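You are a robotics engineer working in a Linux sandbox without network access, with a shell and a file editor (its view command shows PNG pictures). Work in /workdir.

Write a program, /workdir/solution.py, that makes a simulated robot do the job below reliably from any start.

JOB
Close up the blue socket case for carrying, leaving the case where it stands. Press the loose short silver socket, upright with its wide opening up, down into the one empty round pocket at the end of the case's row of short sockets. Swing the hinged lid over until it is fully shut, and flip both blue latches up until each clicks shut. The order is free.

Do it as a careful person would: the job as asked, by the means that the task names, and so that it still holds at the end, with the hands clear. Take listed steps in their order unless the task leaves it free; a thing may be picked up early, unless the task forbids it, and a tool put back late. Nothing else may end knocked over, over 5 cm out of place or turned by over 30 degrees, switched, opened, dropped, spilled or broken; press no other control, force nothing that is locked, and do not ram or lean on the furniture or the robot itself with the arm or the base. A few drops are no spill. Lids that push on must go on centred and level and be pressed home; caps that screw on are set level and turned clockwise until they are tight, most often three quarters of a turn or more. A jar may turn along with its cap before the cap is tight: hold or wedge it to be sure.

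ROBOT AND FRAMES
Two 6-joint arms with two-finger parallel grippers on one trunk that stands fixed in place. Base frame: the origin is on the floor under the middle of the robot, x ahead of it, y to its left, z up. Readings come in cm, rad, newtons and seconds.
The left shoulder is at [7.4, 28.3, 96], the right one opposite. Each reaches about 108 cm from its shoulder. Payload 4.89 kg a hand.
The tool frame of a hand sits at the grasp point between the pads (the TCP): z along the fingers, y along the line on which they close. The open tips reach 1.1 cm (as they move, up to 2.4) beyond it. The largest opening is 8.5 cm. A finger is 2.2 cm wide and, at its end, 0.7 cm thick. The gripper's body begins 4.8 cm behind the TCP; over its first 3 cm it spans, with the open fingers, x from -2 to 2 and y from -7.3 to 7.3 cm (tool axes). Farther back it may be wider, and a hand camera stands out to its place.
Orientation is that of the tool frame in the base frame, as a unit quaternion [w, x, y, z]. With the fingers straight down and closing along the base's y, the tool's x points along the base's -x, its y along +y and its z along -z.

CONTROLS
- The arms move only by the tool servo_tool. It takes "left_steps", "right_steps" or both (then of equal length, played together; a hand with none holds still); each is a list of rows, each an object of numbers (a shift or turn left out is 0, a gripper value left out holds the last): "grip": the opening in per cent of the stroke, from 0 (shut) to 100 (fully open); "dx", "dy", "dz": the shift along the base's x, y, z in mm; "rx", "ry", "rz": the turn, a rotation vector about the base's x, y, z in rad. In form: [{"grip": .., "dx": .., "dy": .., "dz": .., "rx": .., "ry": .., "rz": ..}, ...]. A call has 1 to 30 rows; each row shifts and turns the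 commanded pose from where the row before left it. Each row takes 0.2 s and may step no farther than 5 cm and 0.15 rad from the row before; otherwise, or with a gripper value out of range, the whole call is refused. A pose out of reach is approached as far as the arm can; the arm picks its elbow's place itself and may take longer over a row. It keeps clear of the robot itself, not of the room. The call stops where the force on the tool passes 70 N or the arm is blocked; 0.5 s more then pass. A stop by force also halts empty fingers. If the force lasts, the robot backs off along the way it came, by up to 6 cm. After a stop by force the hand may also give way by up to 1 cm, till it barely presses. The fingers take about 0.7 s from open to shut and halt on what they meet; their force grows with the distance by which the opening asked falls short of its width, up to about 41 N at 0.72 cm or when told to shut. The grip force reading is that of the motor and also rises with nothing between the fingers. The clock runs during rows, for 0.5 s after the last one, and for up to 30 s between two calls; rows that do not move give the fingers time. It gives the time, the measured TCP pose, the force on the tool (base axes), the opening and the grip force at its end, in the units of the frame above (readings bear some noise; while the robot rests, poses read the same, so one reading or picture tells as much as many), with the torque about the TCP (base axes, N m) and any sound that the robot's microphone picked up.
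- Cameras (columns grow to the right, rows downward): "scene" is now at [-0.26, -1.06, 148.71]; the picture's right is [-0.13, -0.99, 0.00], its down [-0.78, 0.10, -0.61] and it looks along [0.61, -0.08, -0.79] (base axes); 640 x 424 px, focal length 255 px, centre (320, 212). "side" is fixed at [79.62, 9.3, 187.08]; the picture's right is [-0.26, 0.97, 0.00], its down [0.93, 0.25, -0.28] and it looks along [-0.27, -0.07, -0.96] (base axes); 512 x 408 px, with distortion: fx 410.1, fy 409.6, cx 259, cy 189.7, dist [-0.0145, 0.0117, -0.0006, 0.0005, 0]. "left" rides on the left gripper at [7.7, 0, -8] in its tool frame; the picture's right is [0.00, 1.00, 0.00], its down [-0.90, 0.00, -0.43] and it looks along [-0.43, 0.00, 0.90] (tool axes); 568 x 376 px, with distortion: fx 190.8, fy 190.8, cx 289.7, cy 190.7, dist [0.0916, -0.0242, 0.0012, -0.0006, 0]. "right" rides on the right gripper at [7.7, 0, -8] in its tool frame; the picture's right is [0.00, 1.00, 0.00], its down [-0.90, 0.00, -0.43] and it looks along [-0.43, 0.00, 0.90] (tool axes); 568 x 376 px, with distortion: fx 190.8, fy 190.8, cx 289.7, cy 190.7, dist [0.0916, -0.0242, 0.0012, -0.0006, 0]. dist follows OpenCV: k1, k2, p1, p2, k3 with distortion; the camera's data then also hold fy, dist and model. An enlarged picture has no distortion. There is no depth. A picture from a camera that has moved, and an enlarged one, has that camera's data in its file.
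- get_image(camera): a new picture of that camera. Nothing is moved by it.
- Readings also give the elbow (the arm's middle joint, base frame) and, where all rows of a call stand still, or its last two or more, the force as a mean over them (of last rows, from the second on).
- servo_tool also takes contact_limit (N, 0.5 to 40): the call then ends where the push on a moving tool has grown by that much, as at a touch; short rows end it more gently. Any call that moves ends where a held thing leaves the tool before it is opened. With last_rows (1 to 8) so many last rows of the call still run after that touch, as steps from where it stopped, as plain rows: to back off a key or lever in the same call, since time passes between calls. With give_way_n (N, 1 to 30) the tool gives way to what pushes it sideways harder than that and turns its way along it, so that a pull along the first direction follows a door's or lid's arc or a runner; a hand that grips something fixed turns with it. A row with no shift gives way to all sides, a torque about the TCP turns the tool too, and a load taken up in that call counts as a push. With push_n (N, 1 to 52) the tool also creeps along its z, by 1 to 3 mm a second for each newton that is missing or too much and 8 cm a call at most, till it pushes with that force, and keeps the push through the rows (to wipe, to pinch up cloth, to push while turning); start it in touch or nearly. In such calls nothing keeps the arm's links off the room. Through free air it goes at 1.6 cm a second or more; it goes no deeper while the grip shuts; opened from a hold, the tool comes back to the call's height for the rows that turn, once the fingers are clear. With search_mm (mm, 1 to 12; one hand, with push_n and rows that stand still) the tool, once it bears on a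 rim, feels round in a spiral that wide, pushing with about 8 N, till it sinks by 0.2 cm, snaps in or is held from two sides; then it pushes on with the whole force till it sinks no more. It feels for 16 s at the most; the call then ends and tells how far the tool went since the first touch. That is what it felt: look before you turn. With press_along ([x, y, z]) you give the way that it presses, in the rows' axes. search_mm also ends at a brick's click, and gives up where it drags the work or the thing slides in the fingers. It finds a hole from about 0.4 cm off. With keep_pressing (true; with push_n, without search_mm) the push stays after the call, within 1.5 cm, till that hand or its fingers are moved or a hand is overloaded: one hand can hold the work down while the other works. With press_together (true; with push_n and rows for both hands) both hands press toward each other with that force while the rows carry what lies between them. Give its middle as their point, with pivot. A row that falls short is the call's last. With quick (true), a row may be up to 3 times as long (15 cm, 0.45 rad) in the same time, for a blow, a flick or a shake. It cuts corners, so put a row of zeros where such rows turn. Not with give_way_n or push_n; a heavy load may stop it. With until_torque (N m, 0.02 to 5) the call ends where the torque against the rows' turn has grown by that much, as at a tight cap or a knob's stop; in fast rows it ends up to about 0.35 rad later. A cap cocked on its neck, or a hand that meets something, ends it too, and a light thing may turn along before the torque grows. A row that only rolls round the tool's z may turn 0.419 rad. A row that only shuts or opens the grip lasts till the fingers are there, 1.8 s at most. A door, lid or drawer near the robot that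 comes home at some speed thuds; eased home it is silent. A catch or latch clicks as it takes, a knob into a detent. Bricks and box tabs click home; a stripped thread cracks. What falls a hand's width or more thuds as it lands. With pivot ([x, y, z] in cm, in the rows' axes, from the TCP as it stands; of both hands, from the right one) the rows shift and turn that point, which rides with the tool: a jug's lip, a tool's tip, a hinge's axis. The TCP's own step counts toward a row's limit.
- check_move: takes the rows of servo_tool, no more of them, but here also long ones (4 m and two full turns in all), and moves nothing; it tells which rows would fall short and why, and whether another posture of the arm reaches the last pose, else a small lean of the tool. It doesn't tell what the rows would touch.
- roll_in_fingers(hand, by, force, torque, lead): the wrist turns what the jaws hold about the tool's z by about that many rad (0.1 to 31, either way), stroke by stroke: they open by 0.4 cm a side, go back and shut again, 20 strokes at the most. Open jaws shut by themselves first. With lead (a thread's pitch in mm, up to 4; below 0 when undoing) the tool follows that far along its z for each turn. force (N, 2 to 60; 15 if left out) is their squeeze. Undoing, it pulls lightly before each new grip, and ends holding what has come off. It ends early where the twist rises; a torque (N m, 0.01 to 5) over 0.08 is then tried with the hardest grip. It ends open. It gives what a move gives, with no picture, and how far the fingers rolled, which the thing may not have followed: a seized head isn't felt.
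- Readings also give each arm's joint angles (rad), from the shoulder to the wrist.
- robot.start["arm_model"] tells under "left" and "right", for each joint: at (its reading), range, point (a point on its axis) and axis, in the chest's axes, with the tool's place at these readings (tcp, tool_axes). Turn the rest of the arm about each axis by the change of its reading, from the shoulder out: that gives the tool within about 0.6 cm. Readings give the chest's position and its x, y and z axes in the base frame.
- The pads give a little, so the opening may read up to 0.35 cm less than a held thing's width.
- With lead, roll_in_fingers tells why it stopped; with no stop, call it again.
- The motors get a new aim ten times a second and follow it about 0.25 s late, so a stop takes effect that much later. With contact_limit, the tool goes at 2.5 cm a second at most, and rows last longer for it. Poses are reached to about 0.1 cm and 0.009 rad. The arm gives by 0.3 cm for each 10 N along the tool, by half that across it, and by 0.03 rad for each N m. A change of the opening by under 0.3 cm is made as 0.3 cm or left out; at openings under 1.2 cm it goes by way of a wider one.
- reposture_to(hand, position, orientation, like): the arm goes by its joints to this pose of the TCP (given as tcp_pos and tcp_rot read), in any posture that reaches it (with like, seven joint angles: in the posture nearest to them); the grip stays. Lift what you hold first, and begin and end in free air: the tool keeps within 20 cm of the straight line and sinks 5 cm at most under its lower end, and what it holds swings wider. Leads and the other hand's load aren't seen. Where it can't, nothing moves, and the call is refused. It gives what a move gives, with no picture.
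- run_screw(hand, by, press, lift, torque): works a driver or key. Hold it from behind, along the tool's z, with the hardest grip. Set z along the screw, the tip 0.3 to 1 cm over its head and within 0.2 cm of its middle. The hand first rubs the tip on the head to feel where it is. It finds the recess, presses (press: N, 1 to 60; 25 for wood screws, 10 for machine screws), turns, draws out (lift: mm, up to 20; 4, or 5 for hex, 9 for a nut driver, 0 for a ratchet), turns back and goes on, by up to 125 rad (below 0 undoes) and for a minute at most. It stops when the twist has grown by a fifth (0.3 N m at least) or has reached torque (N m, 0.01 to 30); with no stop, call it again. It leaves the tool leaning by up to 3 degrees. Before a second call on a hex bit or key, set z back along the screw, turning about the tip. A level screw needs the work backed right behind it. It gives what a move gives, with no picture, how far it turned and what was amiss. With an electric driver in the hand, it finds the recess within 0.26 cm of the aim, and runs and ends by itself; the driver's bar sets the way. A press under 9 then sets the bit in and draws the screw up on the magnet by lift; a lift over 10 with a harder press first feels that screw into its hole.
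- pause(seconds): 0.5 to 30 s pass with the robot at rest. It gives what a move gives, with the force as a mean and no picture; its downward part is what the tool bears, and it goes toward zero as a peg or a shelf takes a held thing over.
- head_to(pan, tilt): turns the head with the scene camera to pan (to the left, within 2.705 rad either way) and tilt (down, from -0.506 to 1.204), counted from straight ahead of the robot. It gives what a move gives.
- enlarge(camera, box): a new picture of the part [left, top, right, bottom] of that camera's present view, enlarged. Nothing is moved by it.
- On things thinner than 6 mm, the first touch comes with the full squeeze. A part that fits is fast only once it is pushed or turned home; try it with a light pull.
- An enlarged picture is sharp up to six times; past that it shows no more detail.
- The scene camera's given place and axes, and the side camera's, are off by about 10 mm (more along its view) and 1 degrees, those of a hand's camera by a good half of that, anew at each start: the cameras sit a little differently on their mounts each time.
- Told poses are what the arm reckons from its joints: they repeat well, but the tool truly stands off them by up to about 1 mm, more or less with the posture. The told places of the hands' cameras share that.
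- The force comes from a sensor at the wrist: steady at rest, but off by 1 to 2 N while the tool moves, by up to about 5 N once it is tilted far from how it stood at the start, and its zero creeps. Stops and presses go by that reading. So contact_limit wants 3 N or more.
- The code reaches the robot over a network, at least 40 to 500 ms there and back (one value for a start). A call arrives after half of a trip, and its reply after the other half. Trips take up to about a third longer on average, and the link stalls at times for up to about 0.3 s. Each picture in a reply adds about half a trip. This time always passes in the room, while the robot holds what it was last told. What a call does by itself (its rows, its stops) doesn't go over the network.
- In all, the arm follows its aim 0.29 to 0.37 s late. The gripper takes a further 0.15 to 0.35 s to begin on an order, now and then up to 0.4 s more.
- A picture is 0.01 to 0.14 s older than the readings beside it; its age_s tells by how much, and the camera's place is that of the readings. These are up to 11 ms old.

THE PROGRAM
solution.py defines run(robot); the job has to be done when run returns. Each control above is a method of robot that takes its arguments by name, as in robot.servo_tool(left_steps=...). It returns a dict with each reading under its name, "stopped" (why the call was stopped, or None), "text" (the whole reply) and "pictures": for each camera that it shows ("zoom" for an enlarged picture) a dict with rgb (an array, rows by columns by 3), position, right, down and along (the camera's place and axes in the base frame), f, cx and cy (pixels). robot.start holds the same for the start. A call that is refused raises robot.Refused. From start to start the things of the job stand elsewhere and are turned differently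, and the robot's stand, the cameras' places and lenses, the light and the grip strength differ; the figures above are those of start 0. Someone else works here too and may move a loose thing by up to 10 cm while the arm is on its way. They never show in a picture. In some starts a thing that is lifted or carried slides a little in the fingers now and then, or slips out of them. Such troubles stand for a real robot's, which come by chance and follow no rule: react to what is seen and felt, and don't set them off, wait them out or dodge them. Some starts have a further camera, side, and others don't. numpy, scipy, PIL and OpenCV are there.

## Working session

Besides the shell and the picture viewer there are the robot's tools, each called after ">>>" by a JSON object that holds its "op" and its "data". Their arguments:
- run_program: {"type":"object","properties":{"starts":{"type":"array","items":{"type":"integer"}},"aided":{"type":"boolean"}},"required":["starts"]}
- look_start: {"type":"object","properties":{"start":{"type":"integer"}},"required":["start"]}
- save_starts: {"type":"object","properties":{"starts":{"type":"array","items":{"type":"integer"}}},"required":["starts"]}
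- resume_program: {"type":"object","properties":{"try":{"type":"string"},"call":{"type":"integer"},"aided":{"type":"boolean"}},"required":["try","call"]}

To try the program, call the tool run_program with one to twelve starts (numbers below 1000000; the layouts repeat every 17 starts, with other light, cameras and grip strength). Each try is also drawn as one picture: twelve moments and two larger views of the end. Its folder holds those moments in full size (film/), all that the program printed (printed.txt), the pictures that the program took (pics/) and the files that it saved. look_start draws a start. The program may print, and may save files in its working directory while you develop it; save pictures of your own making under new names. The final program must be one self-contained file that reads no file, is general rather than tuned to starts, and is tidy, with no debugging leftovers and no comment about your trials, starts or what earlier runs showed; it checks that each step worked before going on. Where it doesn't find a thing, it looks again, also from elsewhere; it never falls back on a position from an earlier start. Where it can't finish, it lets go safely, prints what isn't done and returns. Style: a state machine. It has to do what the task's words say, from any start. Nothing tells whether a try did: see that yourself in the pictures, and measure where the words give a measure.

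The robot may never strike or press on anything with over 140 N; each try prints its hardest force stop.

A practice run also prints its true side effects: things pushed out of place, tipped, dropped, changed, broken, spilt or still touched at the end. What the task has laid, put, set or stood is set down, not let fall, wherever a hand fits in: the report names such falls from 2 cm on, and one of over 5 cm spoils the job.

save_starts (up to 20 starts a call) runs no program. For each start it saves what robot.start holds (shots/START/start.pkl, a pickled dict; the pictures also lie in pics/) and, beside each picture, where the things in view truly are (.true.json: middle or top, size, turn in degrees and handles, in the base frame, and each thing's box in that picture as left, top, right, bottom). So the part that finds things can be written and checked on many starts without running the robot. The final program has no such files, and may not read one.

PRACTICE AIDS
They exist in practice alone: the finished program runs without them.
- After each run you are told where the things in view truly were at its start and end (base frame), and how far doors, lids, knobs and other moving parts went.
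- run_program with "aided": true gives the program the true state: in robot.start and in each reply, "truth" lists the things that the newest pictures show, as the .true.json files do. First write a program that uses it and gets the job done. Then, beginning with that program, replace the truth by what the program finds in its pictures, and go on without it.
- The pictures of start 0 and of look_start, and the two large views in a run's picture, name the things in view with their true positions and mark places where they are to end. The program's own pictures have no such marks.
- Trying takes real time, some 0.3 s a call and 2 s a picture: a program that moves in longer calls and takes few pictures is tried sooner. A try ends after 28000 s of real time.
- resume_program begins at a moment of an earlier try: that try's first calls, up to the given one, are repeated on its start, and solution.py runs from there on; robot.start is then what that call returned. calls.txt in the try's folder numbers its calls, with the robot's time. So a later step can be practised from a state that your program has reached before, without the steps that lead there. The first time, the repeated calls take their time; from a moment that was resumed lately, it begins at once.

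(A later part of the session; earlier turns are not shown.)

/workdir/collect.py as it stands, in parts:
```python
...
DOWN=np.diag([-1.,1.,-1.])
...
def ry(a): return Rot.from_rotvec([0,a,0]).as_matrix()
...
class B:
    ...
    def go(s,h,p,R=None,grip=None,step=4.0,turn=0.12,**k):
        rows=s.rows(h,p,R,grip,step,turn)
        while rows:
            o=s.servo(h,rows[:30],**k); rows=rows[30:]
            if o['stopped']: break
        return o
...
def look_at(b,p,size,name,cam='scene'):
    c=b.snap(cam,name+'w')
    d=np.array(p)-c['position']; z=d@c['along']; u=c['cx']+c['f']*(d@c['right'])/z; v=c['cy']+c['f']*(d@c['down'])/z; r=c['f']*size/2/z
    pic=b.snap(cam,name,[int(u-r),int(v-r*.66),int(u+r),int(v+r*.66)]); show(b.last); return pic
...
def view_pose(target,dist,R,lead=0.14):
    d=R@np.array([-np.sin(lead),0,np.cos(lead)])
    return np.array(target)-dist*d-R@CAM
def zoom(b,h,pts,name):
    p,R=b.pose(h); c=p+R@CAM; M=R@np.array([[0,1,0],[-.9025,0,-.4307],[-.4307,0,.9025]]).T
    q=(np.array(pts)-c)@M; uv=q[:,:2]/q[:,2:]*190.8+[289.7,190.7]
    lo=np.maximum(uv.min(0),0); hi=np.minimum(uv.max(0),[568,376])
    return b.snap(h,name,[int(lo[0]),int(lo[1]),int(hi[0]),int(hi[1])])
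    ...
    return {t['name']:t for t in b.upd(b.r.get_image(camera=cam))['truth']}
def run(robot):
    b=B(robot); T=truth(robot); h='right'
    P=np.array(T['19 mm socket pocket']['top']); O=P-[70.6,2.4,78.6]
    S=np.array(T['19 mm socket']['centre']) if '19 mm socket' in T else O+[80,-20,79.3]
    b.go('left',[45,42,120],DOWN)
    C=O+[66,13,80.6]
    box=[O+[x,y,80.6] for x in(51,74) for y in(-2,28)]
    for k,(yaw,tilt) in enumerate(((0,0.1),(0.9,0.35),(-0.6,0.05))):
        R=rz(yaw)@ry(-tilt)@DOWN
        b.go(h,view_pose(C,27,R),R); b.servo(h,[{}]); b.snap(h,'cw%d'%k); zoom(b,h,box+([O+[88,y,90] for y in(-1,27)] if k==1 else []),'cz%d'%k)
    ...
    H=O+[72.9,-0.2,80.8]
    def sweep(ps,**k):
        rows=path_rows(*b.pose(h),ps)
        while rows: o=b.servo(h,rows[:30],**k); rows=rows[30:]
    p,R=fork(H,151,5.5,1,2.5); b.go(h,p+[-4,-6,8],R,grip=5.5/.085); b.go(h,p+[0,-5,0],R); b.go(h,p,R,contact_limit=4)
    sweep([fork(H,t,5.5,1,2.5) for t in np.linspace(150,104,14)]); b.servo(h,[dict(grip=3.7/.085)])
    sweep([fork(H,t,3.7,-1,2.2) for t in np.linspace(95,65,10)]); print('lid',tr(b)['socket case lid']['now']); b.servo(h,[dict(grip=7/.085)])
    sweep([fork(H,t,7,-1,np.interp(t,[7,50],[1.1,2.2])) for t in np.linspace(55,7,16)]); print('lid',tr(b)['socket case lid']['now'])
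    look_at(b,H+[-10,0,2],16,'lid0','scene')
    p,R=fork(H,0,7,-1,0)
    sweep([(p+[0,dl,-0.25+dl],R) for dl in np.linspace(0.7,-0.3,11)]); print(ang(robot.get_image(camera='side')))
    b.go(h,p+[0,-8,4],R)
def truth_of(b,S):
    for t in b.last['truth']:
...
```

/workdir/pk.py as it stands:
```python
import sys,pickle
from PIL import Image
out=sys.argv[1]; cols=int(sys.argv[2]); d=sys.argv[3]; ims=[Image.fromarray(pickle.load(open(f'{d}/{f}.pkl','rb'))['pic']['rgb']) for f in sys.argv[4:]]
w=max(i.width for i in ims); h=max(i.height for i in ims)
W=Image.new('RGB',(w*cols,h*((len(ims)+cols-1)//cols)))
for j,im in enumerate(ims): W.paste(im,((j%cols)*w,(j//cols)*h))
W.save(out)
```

>>> {"op": "resume_program", "data": {"try": "008_start0", "call": 46, "aided": true}}

```text
start 0: the program ran to its end; ended at 76 s after 31 calls; force stops 0; side effects: none; picture: runs/009_start0/film.png
truly, at the start (base frame, cm): 19 mm socket middle [73.7, -32.2, 79.3], turned -90.0 degrees; 19 mm socket pocket top [70.6, 2.4, 78.6], turned -47.0 degrees; socket case lid middle [81.3, 13.2, 84.0], turned to 147.7 degrees (shut 0.0, open 181.0); left case latch middle [53.4, 22.0, 79.4], turned to 80.8 degrees (shut 0.0, open 85.0); right case latch middle [53.5, 4.0, 79.4], turned to 80.8 degrees (shut 0.0, open 85.0)
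truly, at the end (base frame, cm): 19 mm socket pocket top [70.6, 2.5, 78.6], turned -47.0 degrees; socket case lid middle [64.2, 13.1, 82.6], turned to -0.0 degrees (shut 0.0, open 181.0); left case latch middle [53.4, 22.1, 79.4], turned to 80.9 degrees (shut 0.0, open 85.0); right case latch middle [53.5, 4.1, 79.4], turned to 80.9 degrees (shut 0.0, open 85.0); socket case middle [64.2, 13.2, 79.3], turned -89.0 degrees; differential middle [88.5, 21.0, 81.7], turned -90.0 degrees; soft-faced mallet middle [100.7, -4.9, 79.5], turned -131.0 degrees
truly, parts that move: socket case lid turns from 0 (shut) to 181 (open) degrees: 147.7 at the start, -0 to 147.7 on the way, -0 at the end; left case latch turns from 0 (shut) to 85 (open) degrees: 80.8 at the start, 80.8 to 80.9 on the way, 80.9 at the end; right case latch turns from 0 (shut) to 85 (open) degrees: 80.8 at the start, 80.8 to 80.9 on the way, 80.9 at the end; fourth gear turns from 0 (shut) to 360 (open) degrees: 0.5 at the start, 0.5 to 0.5 on the way, 0.5 at the end; synchro sleeve slides from -5 (shut) to 5 (open) mm: 0.1 at the start, 0.1 to 0.1 on the way, 0.1 at the end; third gear turns from 0 (shut) to 360 (open) degrees: 0.3 at the start, 0.3 to 0.3 on the way, 0.3 at the end
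[] {}
right t 63.0 [60.4, 1.95, 85.13] [-0.379, 0.926, 0.001, -0.002] F [1.8, -3.9, -1.8] T [-0.08, 0.17, 0.09] op 7.12 2.3 stop None [] {}
0.8 lid 5.7
right t 64.1 [60.35, 1.9, 85.0] [-0.384, 0.923, -0.002, 0.0] F [1.8, -1.8, -2.1] T [-0.05, 0.15, 0.09] op 7.09 1.4 stop None [] {}
0.7 lid 4.9
right t 65.1 [60.42, 1.87, 84.94] [-0.384, 0.923, 0.0, -0.003] F [0.0, -1.4, -1.8] T [-0.08, 0.17, 0.02] op 7.09 1.6 stop None [] {}
0.6 lid 4.5
right t 66.1 [60.38, 1.65, 84.77] [-0.384, 0.923, 0.001, 0.001] F [0.8, 0.1, -2.5] T [-0.11, 0.13, 0.06] op 7.09 0.4 stop None [] {}
0.5 lid 2.8
right t 67.1 [60.39, 1.65, 84.76] [-0.38, 0.925, 0.001, 0.0] F [0.8, -0.5, -2.1] T [-0.1, 0.08, 0.05] op 7.09 0.8 stop None [] {}
0.4 lid 2.7
   T {'name': '19 mm socket', 'centre': [70.6, 2.4, 79.9], 'size': [2.7, 2.7, 2.6], 'yaw': -90.0, 'tilt': 0}
   T {'name': 'socket case lid', 'centre': [64.3, 13.1, 83.0], 'pivot': [72.9, 13.3, 80.8], 'now': 2.7}
   T {'name': 'left case latch', 'centre': [53.4, 22.1, 79.4], 'pivot': [55.2, 22.1, 79.2], 'now': 80.9}
   T {'name': 'right case latch', 'centre': [53.5, 4.1, 79.4], 'pivot': [55.4, 4.1, 79.2], 'now': 80.9}
   T {'name': 'socket case', 'centre': [64.2, 13.2, 79.3], 'size': [26.6, 17.0, 2.6], 'yaw': -89.0, 'tilt': 0}
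right t 68.5 [60.37, 1.43, 84.57] [-0.385, 0.923, 0.001, 0.0] F [0.9, -0.3, -1.9] T [-0.09, 0.08, 0.07] op 7.09 1.0 stop None [] {}
0.3 lid 0.8
right t 69.5 [60.47, 1.42, 84.55] [-0.38, 0.925, -0.004, 0.002] F [0.3, -0.8, -1.8] T [-0.09, 0.05, 0.07] op 7.09 1.4 stop None [] {}
0.2 lid 0.5
right t 70.6 [60.36, 1.33, 84.47] [-0.385, 0.923, 0.001, 0.0] F [1.1, 0.1, 0.0] T [-0.04, 0.08, 0.08] op 7.05 0.0 stop None [] {}
0.1 lid -0.0
right t 71.6 [60.44, 1.1, 84.29] [-0.382, 0.924, 0.0, 0.0] F [0.7, 0.0, 0.2] T [-0.09, 0.05, 0.04] op 7.05 0.1 stop None [] {}
0.0 lid -0.0
right t 72.6 [60.45, 1.18, 84.25] [-0.38, 0.925, 0.001, 0.0] F [1.1, 0.7, 0.2] T [-0.15, 0.09, 0.08] op 7.05 0.0 stop None [] {}
-0.1 lid -0.0
right t 73.6 [60.32, 0.98, 84.06] [-0.384, 0.923, 0.001, 0.0] F [0.9, 0.3, 0.1] T [-0.09, 0.07, 0.05] op 7.05 0.1 stop None [] {}
-0.2 lid -0.0
right t 74.6 [60.45, 0.85, 84.06] [-0.384, 0.923, 0.001, 0.0] F [0.8, 0.7, 0.1] T [-0.12, 0.07, 0.04] op 7.05 0.0 stop None [] {}
-0.3 lid -0.0
right t 75.7 [60.41, 0.77, 83.85] [-0.384, 0.923, 0.0, 0.001] F [0.8, -0.2, 0.3] T [-0.05, 0.07, 0.05] op 7.05 0.1 stop None [] {}
-0.4 lid -0.0
{'e lids': -0.0, 'latchl': 80.9, 'latchr': 80.9, ' cases': ([64.2, 13.2, 79.3], -89.0, 0)}
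```

```bash
cd /workdir; grep -v '   T {' runs/009_start0/printed.txt | cut -c1-110 | head -80;  python3 pk.py pics/a.png 2 runs/009_start0 w0 w1
```

```text
left t 62.0 [45.97, -0.04, 87.98] [0.434, -0.002, 0.901, 0.0] F [0.7, 0.7, 1.7] T [0.02, 0.23, -0.1] op 8.51 0
right t 63.0 [60.4, 1.95, 85.13] [-0.379, 0.926, 0.001, -0.002] F [1.8, -3.9, -1.8] T [-0.08, 0.17, 0.09] op 7
0.8 lid 5.7
right t 64.1 [60.35, 1.9, 85.0] [-0.384, 0.923, -0.002, 0.0] F [1.8, -1.8, -2.1] T [-0.05, 0.15, 0.09] op 7.09
0.7 lid 4.9
right t 65.1 [60.42, 1.87, 84.94] [-0.384, 0.923, 0.0, -0.003] F [0.0, -1.4, -1.8] T [-0.08, 0.17, 0.02] op 7.
0.6 lid 4.5
right t 66.1 [60.38, 1.65, 84.77] [-0.384, 0.923, 0.001, 0.001] F [0.8, 0.1, -2.5] T [-0.11, 0.13, 0.06] op 7.
0.5 lid 2.8
right t 67.1 [60.39, 1.65, 84.76] [-0.38, 0.925, 0.001, 0.0] F [0.8, -0.5, -2.1] T [-0.1, 0.08, 0.05] op 7.09 
0.4 lid 2.7
right t 68.5 [60.37, 1.43, 84.57] [-0.385, 0.923, 0.001, 0.0] F [0.9, -0.3, -1.9] T [-0.09, 0.08, 0.07] op 7.0
0.3 lid 0.8
right t 69.5 [60.47, 1.42, 84.55] [-0.38, 0.925, -0.004, 0.002] F [0.3, -0.8, -1.8] T [-0.09, 0.05, 0.07] op 7
0.2 lid 0.5
right t 70.6 [60.36, 1.33, 84.47] [-0.385, 0.923, 0.001, 0.0] F [1.1, 0.1, 0.0] T [-0.04, 0.08, 0.08] op 7.05 
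0.1 lid -0.0
right t 71.6 [60.44, 1.1, 84.29] [-0.382, 0.924, 0.0, 0.0] F [0.7, 0.0, 0.2] T [-0.09, 0.05, 0.04] op 7.05 0.1
0.0 lid -0.0
right t 72.6 [60.45, 1.18, 84.25] [-0.38, 0.925, 0.001, 0.0] F [1.1, 0.7, 0.2] T [-0.15, 0.09, 0.08] op 7.05 0
-0.1 lid -0.0
right t 73.6 [60.32, 0.98, 84.06] [-0.384, 0.923, 0.001, 0.0] F [0.9, 0.3, 0.1] T [-0.09, 0.07, 0.05] op 7.05 
-0.2 lid -0.0
right t 74.6 [60.45, 0.85, 84.06] [-0.384, 0.923, 0.001, 0.0] F [0.8, 0.7, 0.1] T [-0.12, 0.07, 0.04] op 7.05 
-0.3 lid -0.0
right t 75.7 [60.41, 0.77, 83.85] [-0.384, 0.923, 0.0, 0.001] F [0.8, -0.2, 0.3] T [-0.05, 0.07, 0.05] op 7.05
-0.4 lid -0.0
{'e lids': -0.0, 'latchl': 80.9, 'latchr': 80.9, ' cases': ([64.2, 13.2, 79.3], -89.0, 0)}
```

View /workdir/pics/a.png

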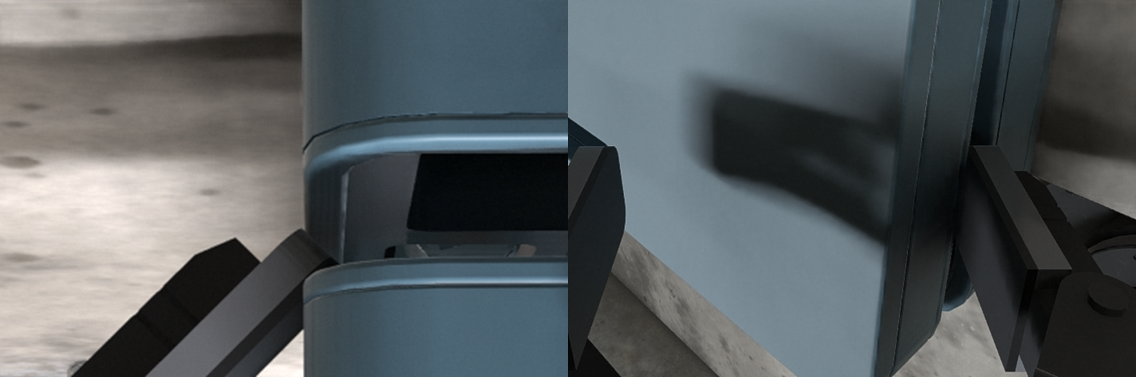

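```bash
cd /workdir; python3 - <<'E'
s=open('collect.py').read()
s=s.replace("def run(robot):\n","import sys\ndef run(robot):\n    sys.stdout=open('log.txt','w',buffering=1)\n    run2(robot); robot.head_to(pan=2.0,tilt=-0.4); robot.get_image(camera='scene')\ndef run2(robot):\n")
s=s.replace("sweep([(p+[0,dl,-0.25+dl],R) for dl in np.linspace(0.7,-0.3,11)])","b.go(h,p+[0,.8,.5],R); sweep([(p+[0,dl,-0.32+dl],R) for dl in np.linspace(0.75,-0.3,28)])")
s=s.replace("    look_at(b,H+[-10,0,2],16,'lid0','scene')\n","")
s=s.replace("    b.go(h,p+[0,-8,4],R)\n","    b.go(h,p+[0,-8,4],R); R=ry(-.1)@DOWN; b.go(h,p+[0,-8,14],R,grip=100); b.go(h,view_pose(O+[60,13,82],27,R),R); zoom(b,h,box,'shut')\n")
open('solution.py','w').write(s); open('collect.py','w').write(s)
E
```

```text
(no output)
```

>>> {"op": "run_program", "data": {"starts": [2,3,4,5,6,7,8,9,10,13], "aided": true}}

```text
start 2: the program ran to its end; ended at 84 s after 53 calls; force stops 0; side effects: none; picture: runs/010_start2/film.png
truly, at the start (base frame, cm): 19 mm socket middle [86.1, -18.3, 79.3], turned -153.0 degrees; 19 mm socket pocket top [75.6, 2.4, 78.6], turned -47.0 degrees; socket case lid middle [86.3, 13.2, 84.0], turned to 147.7 degrees (shut 0.0, open 181.0); left case latch middle [58.4, 22.0, 79.4], turned to 80.8 degrees (shut 0.0, open 85.0); right case latch middle [58.5, 4.0, 79.4], turned to 80.8 degrees (shut 0.0, open 85.0)
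truly, at the end (base frame, cm): 19 mm socket pocket top [75.6, 2.4, 78.6], turned -47.0 degrees; socket case lid middle [69.2, 13.0, 82.6], turned to -0.0 degrees (shut 0.0, open 181.0); left case latch middle [58.3, 22.1, 79.4], turned to 80.9 degrees (shut 0.0, open 85.0); right case latch middle [58.5, 4.1, 79.4], turned to 80.9 degrees (shut 0.0, open 85.0); 12 mm deep socket middle [70.4, 11.8, 79.7], turned -90.0 degrees; 11 mm deep socket middle [70.4, 14.4, 79.7], turned -89.0 degrees; 13 mm deep socket middle [70.4, 9.5, 79.7], turned -91.0 degrees; 10 mm deep socket middle [70.4, 16.8, 79.6], turned -90.0 degrees; socket case middle [69.2, 13.2, 79.3], turned -89.0 degrees; 14 mm deep socket middle [70.4, 6.9, 79.7], turned -89.0 degrees; 9 mm deep socket middle [70.4, 19.3, 79.7], turned -90.0 degrees; 13 mm socket middle [75.5, 11.7, 79.9], turned -89.0 degrees; 12 mm socket middle [75.5, 14.4, 79.9], turned -89.0 degrees; 15 mm deep socket middle [70.4, 4.5, 79.8], turned -89.0 degrees; 11 mm socket middle [75.5, 17.0, 79.9], turned -89.0 degrees; 14 mm socket middle [75.5, 8.9, 79.9], turned -89.0 degrees
truly, parts that move: socket case lid turns from 0 (shut) to 181 (open) degrees: 147.7 at the start, -0 to 147.7 on the way, -0 at the end; left case latch turns from 0 (shut) to 85 (open) degrees: 80.8 at the start, 80.8 to 80.9 on the way, 80.9 at the end; right case latch turns from 0 (shut) to 85 (open) degrees: 80.8 at the start, 80.8 to 80.9 on the way, 80.9 at the end; fourth gear turns from 0 (shut) to 360 (open) degrees: 0.5 at the start, 0.5 to 0.5 on the way, 0.5 at the end

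start 3: the program ran to its end; ended at 91 s after 53 calls; force stops 0; side effects: none; picture: runs/010_start3/film.png
truly, at the start (base frame, cm): 19 mm socket middle [75.0, -21.4, 79.3], turned -3.0 degrees; 19 mm socket pocket top [70.6, 2.4, 78.6], turned -47.0 degrees; socket case lid middle [81.3, 13.2, 84.0], turned to 147.7 degrees (shut 0.0, open 181.0); left case latch middle [53.4, 22.0, 79.4], turned to 80.8 degrees (shut 0.0, open 85.0); right case latch middle [53.5, 4.0, 79.4], turned to 80.8 degrees (shut 0.0, open 85.0)
truly, at the end (base frame, cm): 19 mm socket middle [70.6, 2.3, 79.9], turned -9.0 degrees; 19 mm socket pocket top [70.6, 2.4, 78.6], turned -47.0 degrees; socket case lid middle [64.2, 13.0, 82.6], turned to -0.0 degrees (shut 0.0, open 181.0); left case latch middle [53.4, 22.0, 79.4], turned to 80.9 degrees (shut 0.0, open 85.0); right case latch middle [53.5, 4.1, 79.4], turned to 80.9 degrees (shut 0.0, open 85.0); 12 mm deep socket middle [65.4, 11.8, 79.7], turned -90.0 degrees; 11 mm deep socket middle [65.4, 14.4, 79.7], turned -89.0 degrees; 13 mm deep socket middle [65.4, 9.5, 79.7], turned -91.0 degrees; 10 mm deep socket middle [65.4, 16.8, 79.6], turned -90.0 degrees; socket case middle [64.2, 13.2, 79.3], turned -89.0 degrees; 14 mm deep socket middle [65.4, 6.9, 79.7], turned -89.0 degrees; 9 mm deep socket middle [65.4, 19.3, 79.7], turned -90.0 degrees; 13 mm socket middle [70.5, 11.7, 79.9], turned -89.0 degrees; 12 mm socket middle [70.5, 14.4, 79.9], turned -89.0 degrees; 15 mm deep socket middle [65.5, 4.5, 79.8], turned -89.0 degrees; 11 mm socket middle [70.5, 17.0, 79.9], turned -89.0 degrees
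truly, parts that move: socket case lid turns from 0 (shut) to 181 (open) degrees: 147.7 at the start, -0 to 147.7 on the way, -0 at the end; left case latch turns from 0 (shut) to 85 (open) degrees: 80.8 at the start, 80.8 to 80.9 on the way, 80.9 at the end; right case latch turns from 0 (shut) to 85 (open) degrees: 80.8 at the start, 80.8 to 80.9 on the way, 80.9 at the end; fourth gear turns from 0 (shut) to 360 (open) degrees: 0.5 at the start, 0.5 to 0.5 on the way, 0.5 at the end

start 4: the program ran to its end; ended at 34 s after 31 calls; force stops 0; side effects: none; picture: runs/010_start4/film.png
truly, at the start (base frame, cm): 19 mm socket middle [83.7, -17.1, 79.3], turned -103.0 degrees; 19 mm socket pocket top [80.6, 2.4, 78.6], turned -47.0 degrees; socket case lid middle [91.3, 13.2, 84.0], turned to 147.7 degrees (shut 0.0, open 181.0); left case latch middle [63.4, 22.0, 79.4], turned to 80.8 degrees (shut 0.0, open 85.0); right case latch middle [63.5, 4.0, 79.4], turned to 80.8 degrees (shut 0.0, open 85.0)
truly, at the end (base frame, cm): 19 mm socket middle [82.6, -12.2, 79.3], turned -106.0 degrees; 19 mm socket pocket top [80.6, 2.4, 78.6], turned -47.0 degrees; socket case lid middle [91.3, 13.2, 84.0], turned to 147.7 degrees (shut 0.0, open 181.0); left case latch middle [63.4, 22.0, 79.4], turned to 80.8 degrees (shut 0.0, open 85.0); right case latch middle [63.5, 4.0, 79.4], turned to 80.8 degrees (shut 0.0, open 85.0); universal joint middle [75.4, 2.1, 79.6], turned -89.0 degrees; 17 mm socket middle [80.6, 5.8, 79.9], turned -89.0 degrees; 15 mm deep socket middle [75.5, 4.5, 79.8], turned -89.0 degrees; 14 mm deep socket middle [75.4, 6.8, 79.7], turned -89.0 degrees; 14 mm socket middle [80.6, 8.9, 79.9], turned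 -89.0 degrees; 13 mm deep socket middle [75.5, 9.5, 79.6], turned -91.0 degrees; 13 mm socket middle [80.5, 11.7, 79.9], turned -89.0 degrees; 12 mm deep socket middle [75.5, 11.8, 79.6], turned -90.0 degrees; 12 mm socket middle [80.5, 14.4, 79.9], turned -89.0 degrees; socket case middle [74.2, 13.1, 79.3], turned -89.0 degrees; 11 mm deep socket middle [75.4, 14.3, 79.6], turned -89.0 degrees
truly, parts that move: socket case lid turns from 0 (shut) to 181 (open) degrees: 147.7 at the start, 147.7 to 147.7 on the way, 147.7 at the end; left case latch turns from 0 (shut) to 85 (open) degrees: 80.8 at the start, 80.8 to 80.8 on the way, 80.8 at the end; right case latch turns from 0 (shut) to 85 (open) degrees: 80.8 at the start, 80.8 to 80.8 on the way, 80.8 at the end; fourth gear turns from 0 (shut) to 360 (open) degrees: 0.5 at the start, 0.5 to 0.5 on the way, 0.5 at the end

start 5: the program ran to its end; ended at 104 s after 53 calls; force stops 0; side effects: none; picture: runs/010_start5/film.png
truly, at the start (base frame, cm): 19 mm socket middle [80.9, -20.5, 79.3], turned -25.0 degrees; 19 mm socket pocket top [75.6, -2.6, 78.6], turned -47.0 degrees; socket case lid middle [86.3, 8.2, 84.0], turned to 147.7 degrees (shut 0.0, open 181.0); left case latch middle [58.4, 17.0, 79.4], turned to 80.8 degrees (shut 0.0, open 85.0); right case latch middle [58.5, -1.0, 79.4], turned to 80.8 degrees (shut 0.0, open 85.0)
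truly, at the end (base frame, cm): 19 mm socket middle [75.6, -2.6, 79.9], turned -25.0 degrees; 19 mm socket pocket top [75.6, -2.6, 78.6], turned -47.0 degrees; socket case lid middle [69.2, 8.0, 82.6], turned to -0.0 degrees (shut 0.0, open 181.0); left case latch middle [58.3, 17.1, 79.4], turned to 80.9 degrees (shut 0.0, open 85.0); right case latch middle [58.5, -0.9, 79.4], turned to 80.9 degrees (shut 0.0, open 85.0); 12 mm deep socket middle [70.4, 6.9, 79.7], turned -90.0 degrees; 11 mm deep socket middle [70.4, 9.4, 79.7], turned -89.0 degrees; 13 mm deep socket middle [70.4, 4.5, 79.7], turned -91.0 degrees; 10 mm deep socket middle [70.4, 11.8, 79.6], turned -90.0 degrees; socket case middle [69.2, 8.2, 79.3], turned -89.0 degrees; 14 mm deep socket middle [70.4, 1.9, 79.7], turned -89.0 degrees; 9 mm deep socket middle [70.4, 14.3, 79.7], turned -90.0 degrees; 12 mm socket middle [75.5, 9.4, 79.9], turned -89.0 degrees; 13 mm socket middle [75.5, 6.7, 79.9], turned -89.0 degrees; 15 mm deep socket middle [70.4, -0.5, 79.8], turned -89.0 degrees; 11 mm socket middle [75.5, 12.0, 79.9], turned -89.0 degrees
truly, parts that move: socket case lid turns from 0 (shut) to 181 (open) degrees: 147.7 at the start, -0 to 147.7 on the way, -0 at the end; left case latch turns from 0 (shut) to 85 (open) degrees: 80.8 at the start, 80.8 to 80.9 on the way, 80.9 at the end; right case latch turns from 0 (shut) to 85 (open) degrees: 80.8 at the start, 80.8 to 80.9 on the way, 80.9 at the end; fourth gear turns from 0 (shut) to 360 (open) degrees: 0.5 at the start, 0.5 to 0.5 on the way, 0.5 at the end

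start 6: the program ran to its end; ended at 71 s after 53 calls; force stops 0; side effects: none; picture: runs/010_start6/film.png
truly, at the start (base frame, cm): 19 mm socket middle [75.0, -16.8, 79.3], turned -142.0 degrees; 19 mm socket pocket top [75.6, -2.6, 78.6], turned -47.0 degrees; socket case lid middle [86.3, 8.2, 84.0], turned to 147.7 degrees (shut 0.0, open 181.0); left case latch middle [58.4, 17.0, 79.4], turned to 80.8 degrees (shut 0.0, open 85.0); right case latch middle [58.5, -1.0, 79.4], turned to 80.8 degrees (shut 0.0, open 85.0)
truly, at the end (base frame, cm): 19 mm socket middle [75.6, -2.7, 79.9], turned -138.0 degrees; 19 mm socket pocket top [75.6, -2.6, 78.6], turned -47.0 degrees; socket case lid middle [69.2, 8.0, 82.6], turned to -0.0 degrees (shut 0.0, open 181.0); left case latch middle [58.3, 17.1, 79.4], turned to 80.9 degrees (shut 0.0, open 85.0); right case latch middle [58.5, -0.9, 79.4], turned to 80.9 degrees (shut 0.0, open 85.0); 12 mm deep socket middle [70.4, 6.8, 79.7], turned -90.0 degrees; 11 mm deep socket middle [70.4, 9.3, 79.7], turned -89.0 degrees; 13 mm deep socket middle [70.4, 4.5, 79.7], turned -91.0 degrees; 10 mm deep socket middle [70.4, 11.8, 79.6], turned -90.0 degrees; socket case middle [69.2, 8.2, 79.3], turned -89.0 degrees; 14 mm deep socket middle [70.4, 1.9, 79.7], turned -89.0 degrees; 9 mm deep socket middle [70.4, 14.3, 79.7], turned -90.0 degrees; 13 mm socket middle [75.5, 6.7, 79.9], turned -89.0 degrees; 12 mm socket middle [75.5, 9.4, 79.9], turned -89.0 degrees; 15 mm deep socket middle [70.4, -0.5, 79.8], turned -89.0 degrees; 11 mm socket middle [75.5, 12.0, 79.9], turned -89.0 degrees
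truly, parts that move: socket case lid turns from 0 (shut) to 181 (open) degrees: 147.7 at the start, -0 to 147.7 on the way, -0 at the end; left case latch turns from 0 (shut) to 85 (open) degrees: 80.8 at the start, 80.8 to 80.9 on the way, 80.9 at the end; right case latch turns from 0 (shut) to 85 (open) degrees: 80.8 at the start, 80.8 to 80.9 on the way, 80.9 at the end; fourth gear turns from 0 (shut) to 360 (open) degrees: 0.5 at the start, 0.5 to 0.5 on the way, 0.5 at the end

start 7: the program ran to its end; ended at 75 s after 53 calls; force stops 0; side effects: none; picture: runs/010_start7/film.png
truly, at the start (base frame, cm): 19 mm socket middle [77.4, -11.2, 79.3], turned -171.0 degrees; 19 mm socket pocket top [75.6, 2.4, 78.6], turned -47.0 degrees; socket case lid middle [86.3, 13.2, 84.0], turned to 147.7 degrees (shut 0.0, open 181.0); left case latch middle [58.4, 22.0, 79.4], turned to 80.8 degrees (shut 0.0, open 85.0); right case latch middle [58.5, 4.0, 79.4], turned to 80.8 degrees (shut 0.0, open 85.0)
truly, at the end (base frame, cm): 19 mm socket middle [75.6, 2.5, 79.9], turned -160.0 degrees; 19 mm socket pocket top [75.6, 2.4, 78.6], turned -47.0 degrees; socket case lid middle [69.2, 13.0, 82.6], turned to -0.0 degrees (shut 0.0, open 181.0); left case latch middle [58.4, 22.0, 79.4], turned to 80.9 degrees (shut 0.0, open 85.0); right case latch middle [58.5, 4.0, 79.4], turned to 80.9 degrees (shut 0.0, open 85.0); 12 mm deep socket middle [70.4, 11.8, 79.7], turned -90.0 degrees; 11 mm deep socket middle [70.4, 14.4, 79.7], turned -89.0 degrees; 13 mm deep socket middle [70.5, 9.5, 79.7], turned -91.0 degrees; 10 mm deep socket middle [70.4, 16.8, 79.6], turned -90.0 degrees; socket case middle [69.2, 13.2, 79.3],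 turned -89.0 degrees; 14 mm deep socket middle [70.4, 6.9, 79.7], turned -89.0 degrees; 9 mm deep socket middle [70.4, 19.3, 79.7], turned -89.0 degrees; 12 mm socket middle [75.5, 14.4, 79.9], turned -89.0 degrees; 13 mm socket middle [75.5, 11.7, 79.9], turned -89.0 degrees; 11 mm socket middle [75.5, 17.0, 79.9], turned -89.0 degrees; 15 mm deep socket middle [70.5, 4.5, 79.8], turned -89.0 degrees
truly, parts that move: socket case lid turns from 0 (shut) to 181 (open) degrees: 147.7 at the start, -0 to 147.7 on the way, -0 at the end; left case latch turns from 0 (shut) to 85 (open) degrees: 80.8 at the start, 80.8 to 80.9 on the way, 80.9 at the end; right case latch turns from 0 (shut) to 85 (open) degrees: 80.8 at the start, 80.8 to 80.9 on the way, 80.9 at the end; fourth gear turns from 0 (shut) to 360 (open) degrees: 0.5 at the start, 0.5 to 0.5 on the way, 0.5 at the end

start 8: the program ran to its end; ended at 87 s after 53 calls; force stops 0; side effects: none; picture: runs/010_start8/film.png
truly, at the start (base frame, cm): 19 mm socket middle [75.4, -29.7, 79.3], turned -172.0 degrees; 19 mm socket pocket top [75.6, 7.4, 78.6], turned -47.0 degrees; socket case lid middle [86.3, 18.2, 84.0], turned to 147.7 degrees (shut 0.0, open 181.0); left case latch middle [58.4, 27.0, 79.4], turned to 80.8 degrees (shut 0.0, open 85.0); right case latch middle [58.5, 9.0, 79.4], turned to 80.8 degrees (shut 0.0, open 85.0)
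truly, at the end (base frame, cm): 19 mm socket middle [75.6, 7.5, 79.9], turned -163.0 degrees; 19 mm socket pocket top [75.6, 7.4, 78.6], turned -47.0 degrees; socket case lid middle [69.2, 18.0, 82.6], turned to -0.0 degrees (shut 0.0, open 181.0); left case latch middle [58.4, 27.1, 79.4], turned to 80.9 degrees (shut 0.0, open 85.0); right case latch middle [58.5, 9.1, 79.4], turned to 80.9 degrees (shut 0.0, open 85.0); 12 mm deep socket middle [70.4, 16.9, 79.7], turned -90.0 degrees; 11 mm deep socket middle [70.4, 19.4, 79.7], turned -89.0 degrees; 13 mm deep socket middle [70.4, 14.5, 79.7], turned -91.0 degrees; 10 mm deep socket middle [70.4, 21.8, 79.6], turned -90.0 degrees; socket case middle [69.2, 18.2, 79.3], turned -89.0 degrees; 14 mm deep socket middle [70.4, 11.9, 79.7], turned -89.0 degrees; 9 mm deep socket middle [70.4, 24.3, 79.7], turned -90.0 degrees; 12 mm socket middle [75.5, 19.4, 79.9], turned -89.0 degrees; 13 mm socket middle [75.5, 16.7, 79.9], turned -89.0 degrees; 11 mm socket middle [75.5, 22.0, 79.9], turned -89.0 degrees; 15 mm deep socket middle [70.5, 9.5, 79.8], turned -89.0 degrees
truly, parts that move: socket case lid turns from 0 (shut) to 181 (open) degrees: 147.7 at the start, -0 to 147.7 on the way, -0 at the end; left case latch turns from 0 (shut) to 85 (open) degrees: 80.8 at the start, 80.8 to 80.9 on the way, 80.9 at the end; right case latch turns from 0 (shut) to 85 (open) degrees: 80.8 at the start, 80.8 to 80.9 on the way, 80.9 at the end; fourth gear turns from 0 (shut) to 360 (open) degrees: 0.5 at the start, 0.5 to 0.5 on the way, 0.5 at the end; synchro sleeve slides from -5 (shut) to 5 (open) mm: 0.1 at the start, 0.1 to 0.1 on the way, 0.1 at the end; third gear turns from 0 (shut) to 360 (open) degrees: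 0.3 at the start, 0.3 to 0.3 on the way, 0.3 at the end

start 9: the program ran to its end; ended at 78 s after 53 calls; force stops 0; side effects: none; picture: runs/010_start9/film.png
truly, at the start (base frame, cm): 19 mm socket middle [72.7, -33.3, 79.3], turned -167.0 degrees; 19 mm socket pocket top [70.6, -2.6, 78.6], turned -47.0 degrees; socket case lid middle [81.3, 8.2, 84.0], turned to 147.7 degrees (shut 0.0, open 181.0); left case latch middle [53.4, 17.0, 79.4], turned to 80.8 degrees (shut 0.0, open 85.0); right case latch middle [53.5, -1.0, 79.4], turned to 80.8 degrees (shut 0.0, open 85.0)
truly, at the end (base frame, cm): 19 mm socket middle [70.6, -2.6, 79.9], turned -162.0 degrees; 19 mm socket pocket top [70.6, -2.6, 78.6], turned -47.0 degrees; socket case lid middle [64.2, 8.0, 82.6], turned to -0.0 degrees (shut 0.0, open 181.0); left case latch middle [53.4, 17.0, 79.4], turned to 80.9 degrees (shut 0.0, open 85.0); right case latch middle [53.5, -1.0, 79.4], turned to 80.9 degrees (shut 0.0, open 85.0); 12 mm deep socket middle [65.4, 6.8, 79.7], turned -90.0 degrees; 11 mm deep socket middle [65.4, 9.3, 79.7], turned -89.0 degrees; 13 mm deep socket middle [65.4, 4.5, 79.7], turned -91.0 degrees; 10 mm deep socket middle [65.4, 11.8, 79.6], turned -90.0 degrees; socket case middle [64.2, 8.2, 79.3], turned -89.0 degrees; 14 mm deep socket middle [65.4, 1.9, 79.7], turned -89.0 degrees; 9 mm deep socket middle [65.4, 14.3, 79.7], turned -90.0 degrees; 13 mm socket middle [70.5, 6.7, 79.9], turned -89.0 degrees; 12 mm socket middle [70.5, 9.4, 79.9], turned -89.0 degrees; 15 mm deep socket middle [65.5, -0.5, 79.8], turned -89.0 degrees; 11 mm socket middle [70.5, 12.0, 79.9], turned -89.0 degrees
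truly, parts that move: socket case lid turns from 0 (shut) to 181 (open) degrees: 147.7 at the start, -0 to 147.7 on the way, -0 at the end; left case latch turns from 0 (shut) to 85 (open) degrees: 80.8 at the start, 80.8 to 80.9 on the way, 80.9 at the end; right case latch turns from 0 (shut) to 85 (open) degrees: 80.8 at the start, 80.8 to 80.9 on the way, 80.9 at the end; fourth gear turns from 0 (shut) to 360 (open) degrees: 0.5 at the start, 0.5 to 0.5 on the way, 0.5 at the end; synchro sleeve slides from -5 (shut) to 5 (open) mm: 0.1 at the start, 0.1 to 0.1 on the way, 0.1 at the end

start 10: the program ran to its end; ended at 79 s after 53 calls; force stops 0; side effects: none; picture: runs/010_start10/film.png
truly, at the start (base frame, cm): 19 mm socket middle [93.0, -34.0, 79.3], turned -83.0 degrees; 19 mm socket pocket top [75.6, -2.6, 78.6], turned -47.0 degrees; socket case lid middle [86.3, 8.2, 84.0], turned to 147.7 degrees (shut 0.0, open 181.0); left case latch middle [58.4, 17.0, 79.4], turned to 80.8 degrees (shut 0.0, open 85.0); right case latch middle [58.5, -1.0, 79.4], turned to 80.8 degrees (shut 0.0, open 85.0); 8 mm deep socket middle [70.4, 19.2, 79.6], turned -89.0 degrees; universal joint middle [70.4, -2.9, 79.6], turned -89.0 degrees; 9 mm deep socket middle [70.4, 14.3, 79.6], turned -90.0 degrees; 15 mm deep socket middle [70.5, -0.5, 79.8], turned -89.0 degrees; 10 mm deep socket middle [70.4, 11.7, 79.6], turned -90.0 degrees
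truly, at the end (base frame, cm): 19 mm socket middle [75.6, -2.6, 79.9], turned -81.0 degrees; 19 mm socket pocket top [75.6, -2.6, 78.6], turned -47.0 degrees; socket case lid middle [69.2, 8.0, 82.6], turned to -0.0 degrees (shut 0.0, open 181.0); left case latch middle [58.4, 17.0, 79.4], turned to 80.9 degrees (shut 0.0, open 85.0); right case latch middle [58.5, -1.0, 79.4], turned to 80.9 degrees (shut 0.0, open 85.0); 12 mm deep socket middle [70.4, 6.8, 79.7], turned -90.0 degrees; 11 mm deep socket middle [70.4, 9.3, 79.7], turned -89.0 degrees; 13 mm deep socket middle [70.5, 4.5, 79.7], turned -91.0 degrees; 10 mm deep socket middle [70.4, 11.8, 79.6], turned -90.0 degrees; socket case middle [69.2, 8.2, 79.3], turned -89.0 degrees; 14 mm deep socket middle [70.4, 1.9, 79.7], turned -89.0 degrees; 9 mm deep socket middle [70.4, 14.3, 79.7], turned -90.0 degrees; 12 mm socket middle [75.5, 9.4, 79.9], turned -89.0 degrees; 13 mm socket middle [75.5, 6.7, 79.9], turned -89.0 degrees; 11 mm socket middle [75.5, 12.0, 79.9], turned -89.0 degrees; 15 mm deep socket middle [70.5, -0.5, 79.8], turned -89.0 degrees
truly, parts that move: socket case lid turns from 0 (shut) to 181 (open) degrees: 147.7 at the start, -0 to 147.7 on the way, -0 at the end; left case latch turns from 0 (shut) to 85 (open) degrees: 80.8 at the start, 80.8 to 80.9 on the way, 80.9 at the end; right case latch turns from 0 (shut) to 85 (open) degrees: 80.8 at the start, 80.8 to 80.9 on the way, 80.9 at the end; fourth gear turns from 0 (shut) to 360 (open) degrees: 0.5 at the start, 0.5 to 0.5 on the way, 0.5 at the end; synchro sleeve slides from -5 (shut) to 5 (open) mm: 0.1 at the start, 0.1 to 0.1 on the way, 0.1 at the end; front dowel pin slides from 0 (shut) to 7 (open) mm: 0 at the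 start, 0 to 0 on the way, 0 at the end

start 13: the program ran to its end; ended at 88 s after 53 calls; force stops 0; side effects: none; picture: runs/010_start13/film.png
truly, at the start (base frame, cm): 19 mm socket middle [95.7, -17.4, 79.3], turned 143.0 degrees; 19 mm socket pocket top [75.6, 7.4, 78.6], turned -47.0 degrees; socket case lid middle [86.3, 18.2, 84.0], turned to 147.7 degrees (shut 0.0, open 181.0); left case latch middle [58.4, 27.0, 79.4], turned to 80.8 degrees (shut 0.0, open 85.0); right case latch middle [58.5, 9.0, 79.4], turned to 80.8 degrees (shut 0.0, open 85.0); 8 mm deep socket middle [70.4, 29.3, 79.6], turned -89.0 degrees
truly, at the end (base frame, cm): 19 mm socket middle [75.7, 7.4, 79.9], turned 148.0 degrees; 19 mm socket pocket top [75.6, 7.4, 78.6], turned -47.0 degrees; socket case lid middle [69.2, 18.0, 82.6], turned to -0.0 degrees (shut 0.0, open 181.0); left case latch middle [58.3, 27.1, 79.4], turned to 80.9 degrees (shut 0.0, open 85.0); right case latch middle [58.5, 9.1, 79.4], turned to 80.9 degrees (shut 0.0, open 85.0); 12 mm deep socket middle [70.4, 16.9, 79.7], turned -90.0 degrees; 11 mm deep socket middle [70.4, 19.4, 79.7], turned -89.0 degrees; 13 mm deep socket middle [70.4, 14.5, 79.7], turned -91.0 degrees; 10 mm deep socket middle [70.4, 21.8, 79.6], turned -90.0 degrees; socket case middle [69.2, 18.2, 79.3], turned -89.0 degrees; 14 mm deep socket middle [70.4, 11.9, 79.7], turned -89.0 degrees; 9 mm deep socket middle [70.4, 24.3, 79.7], turned -90.0 degrees; 12 mm socket middle [75.5, 19.4, 79.9], turned -89.0 degrees; 13 mm socket middle [75.5, 16.7, 79.9], turned -89.0 degrees; 15 mm deep socket middle [70.5, 9.5, 79.8], turned -89.0 degrees; 11 mm socket middle [75.5, 22.0, 79.9],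 turned -89.0 degrees
truly, parts that move: socket case lid turns from 0 (shut) to 181 (open) degrees: 147.7 at the start, -0 to 147.7 on the way, -0 at the end; left case latch turns from 0 (shut) to 85 (open) degrees: 80.8 at the start, 80.8 to 80.9 on the way, 80.9 at the end; right case latch turns from 0 (shut) to 85 (open) degrees: 80.8 at the start, 80.8 to 80.9 on the way, 80.9 at the end; fourth gear turns from 0 (shut) to 360 (open) degrees: 0.5 at the start, 0.5 to 0.5 on the way, 0.5 at the end; synchro sleeve slides from -5 (shut) to 5 (open) mm: 0.1 at the start, 0.1 to 0.1 on the way, 0.1 at the end; third gear turns from 0 (shut) to 360 (open) degrees: 0.3 at the start, 0.3 to 0.3 on the way, 0.3 at the end
```

```bash
cd /workdir; for s in 2 3 4 5 6 7 8 9 10 13; do echo "== $s: $(grep -c heard runs/010_start$s/log.txt) $(grep -e heard -e '>> stopped' runs/010_start$s/log.txt | cut -c1-120| tr '\n' '|')"; grep -e "19 mm socket'" -e want runs/010_start$s/log.txt | sed -e "s/.*'centre': //" -e "s/'size[^]]*\], //" -e "s/'yaw'://;s/'tilt'://"| tr '\n' ' ' | tr -d ' ' | cut -c1-400; echo; done; grep -B4 -A3 LOST runs/010_start4/log.txt | cut -c1-330
```

```text
== 2: 0 
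[86.1,-18.3,79.3],-153.0,0}[86.1,-18.3,79.3],-153.0,0}[86.1,-18.3,79.3],-153.0,0}[86.1,-18.3,80.7],-153.0,0}want[86.1-18.380.6][75.6,-3.6,80.7],-153.0,1}want[75.6-3.680.6][75.6,2.5,82.8],-153.0,1}want[75.62.482.8][75.6,2.3,79.9],-154.0,0}

== 3: 0 
[75.0,-21.4,79.3],-3.0,0}[75.0,-21.4,79.3],-3.0,0}[75.0,-21.5,79.3],-4.0,0}[75.0,-21.5,80.7],-4.0,1}want[75.-21.480.6][70.6,-3.6,80.7],-4.0,0}want[70.6-3.680.6][70.6,2.3,82.9],-4.0,1}want[70.62.482.8][70.6,2.3,79.9],-9.0,0}

== 4: 0    >> stopped in row 7 (right hand): the held thing left the tool; the commanded pose is now the measured one|
[83.7,-17.1,79.3],-103.0,0}[83.7,-17.1,79.3],-103.0,0}[83.7,-17.1,79.3],-103.0,0}[83.8,-17.1,80.6],-103.0,1}want[83.7-17.180.6][82.6,-12.2,79.3],-106.0,0}want[80.6-3.680.6][82.6,-12.2,79.3],-106.0,0}

== 5: 1    >> heard: thud|
[80.9,-20.5,79.3],-25.0,0}[80.9,-20.5,79.3],-25.0,0}[80.9,-20.6,79.3],-25.0,0}[80.9,-20.5,80.6],-25.0,0}want[80.9-20.580.6][75.6,-8.6,80.5],-25.0,0}want[75.6-8.680.6][75.6,-2.6,82.7],-25.0,0}want[75.6-2.682.8][75.6,-2.6,79.9],-25.0,0}

== 6: 0 
[75.0,-16.8,79.3],-142.0,0}[75.0,-16.8,79.3],-142.0,0}[75.0,-16.8,79.3],-142.0,0}[75.0,-16.8,80.5],-142.0,1}want[75.-16.880.6][75.6,-8.6,80.6],-142.0,0}want[75.6-8.680.6][75.7,-2.6,82.9],-142.0,0}want[75.6-2.682.8][75.6,-2.7,79.9],-138.0,0}

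== 7: 0 
[77.4,-11.2,79.3],-171.0,0}[77.4,-11.2,79.3],-171.0,0}[77.4,-11.2,79.3],-170.0,0}[77.3,-11.0,80.6],-170.0,1}want[77.4-11.280.6][75.6,-3.5,80.6],-170.0,0}want[75.6-3.680.6][75.6,2.5,82.8],-170.0,0}want[75.62.482.8][75.6,2.5,79.9],-160.0,0}

== 8: 0 
[75.4,-29.7,79.3],-172.0,0}[75.4,-29.7,79.3],-172.0,0}[75.4,-29.7,79.3],-172.0,0}[75.4,-29.7,80.6],-171.0,1}want[75.4-29.780.6][75.6,1.4,80.5],-172.0,1}want[75.61.480.6][75.6,7.4,82.8],-166.0,0}want[75.67.482.8][75.6,7.4,79.9],-163.0,0}

== 9: 0 
[72.7,-33.3,79.3],-167.0,0}[72.7,-33.3,79.3],-167.0,0}[72.7,-33.3,79.3],-167.0,0}[72.7,-33.3,80.6],-166.0,0}want[72.7-33.380.6][70.6,-8.5,80.6],-166.0,0}want[70.6-8.680.6][70.6,-2.6,82.9],-166.0,1}want[70.6-2.682.8][70.6,-2.6,79.9],-162.0,0}

== 10: 1    >> heard: thud|
[93.0,-34.0,79.3],-83.0,0}[93.0,-34.0,79.3],-83.0,0}[93.0,-34.0,79.3],-83.0,0}[93.0,-34.0,80.5],-83.0,1}want[93.-34.80.6][75.5,-8.6,80.5],-83.0,0}want[75.6-8.680.6][75.5,-2.5,82.8],-83.0,1}want[75.6-2.682.8][75.6,-2.6,79.9],-81.0,0}

== 13: 0 
[95.7,-17.4,79.3],143.0,0}[95.7,-17.4,79.3],143.0,0}[95.7,-17.4,79.3],144.0,0}[95.8,-17.4,80.7],144.0,1}want[95.7-17.480.6][75.6,1.5,80.7],144.0,0}want[75.61.480.6][75.6,7.5,82.9],144.0,1}want[75.67.482.8][75.7,7.3,79.9],148.0,0}

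right t 29.4 [81.59, -8.18, 83.13] [0.001, 0.001, 1.0, 0.001] F [-0.2, 0.1, -0.1] T [0.01, -0.07, -0.01] op 0.0 29.0 stop stopped in row 7 (right hand): the held thing left the tool; the commanded pose is now the measured one [] {}
   >> stopped in row 7 (right hand): the held thing left the tool; the commanded pose is now the measured one
   T {'name': '19 mm socket', 'centre': [82.6, -12.2, 79.3], 'size': [2.7, 2.7, 2.6], 'yaw': -106.0, 'tilt': 0}
want [80.6 -3.6 80.6]
LOST
right t 31.0 [81.63, -8.14, 93.12] [0.001, 0.001, 1.0, 0.0] F [-0.5, -0.1, -0.1] T [0.04, -0.09, -0.03] op 8.48 0.1 stop None [] {}
   T {'name': '19 mm socket', 'centre': [82.6, -12.2, 79.3], 'size': [2.7, 2.7, 2.6], 'yaw': -106.0, 'tilt': 0}
```

```bash
cd /workdir; cat > rect.py <<'E'
import pickle,numpy as np,cv2,sys,glob
from PIL import Image
def load(d,n): return pickle.load(open(f'{d}/{n}.pkl','rb'))
def proj(p,X):
    q=(X-p['position'])@np.array([p['right'],p['down'],p['along']]).T
    return q[...,:2]/q[...,2:]*p['f']+[p['cx'],p['cy']]
if __name__=='__main__':
    d='runs/010_start3'
    p=load(d,'cz0')['pic']; s=40
    xs=np.arange(50,75,1/s); ys=np.arange(-2,28,1/s)
    X,Y=np.meshgrid(xs,ys,indexing='ij'); uv=proj(p,np.stack([X,Y,X*0+80.5],-1)).astype(np.float32)-.5
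    im=cv2.remap(p['rgb'],uv[...,0],uv[...,1],cv2.INTER_CUBIC)
    for x in range(50,75): cv2.line(im,(0,(x-50)*s),(14,(x-50)*s),(255,255,0)); cv2.putText(im,str(x),(16,(x-50)*s+4),0,.4,(255,255,0))
    for y in range(-2,28): cv2.line(im,((y+2)*s,0),((y+2)*s,14),(255,255,0)); cv2.putText(im,str(y),((y+2)*s-6,26),0,.4,(255,255,0))
    Image.fromarray(im).save('pics/a.png')
E
python3 rect.py; python3 pk.py pics/b.png 2 runs/010_start5 cz1 cz2 sz shut
```

```text
(no output)
```

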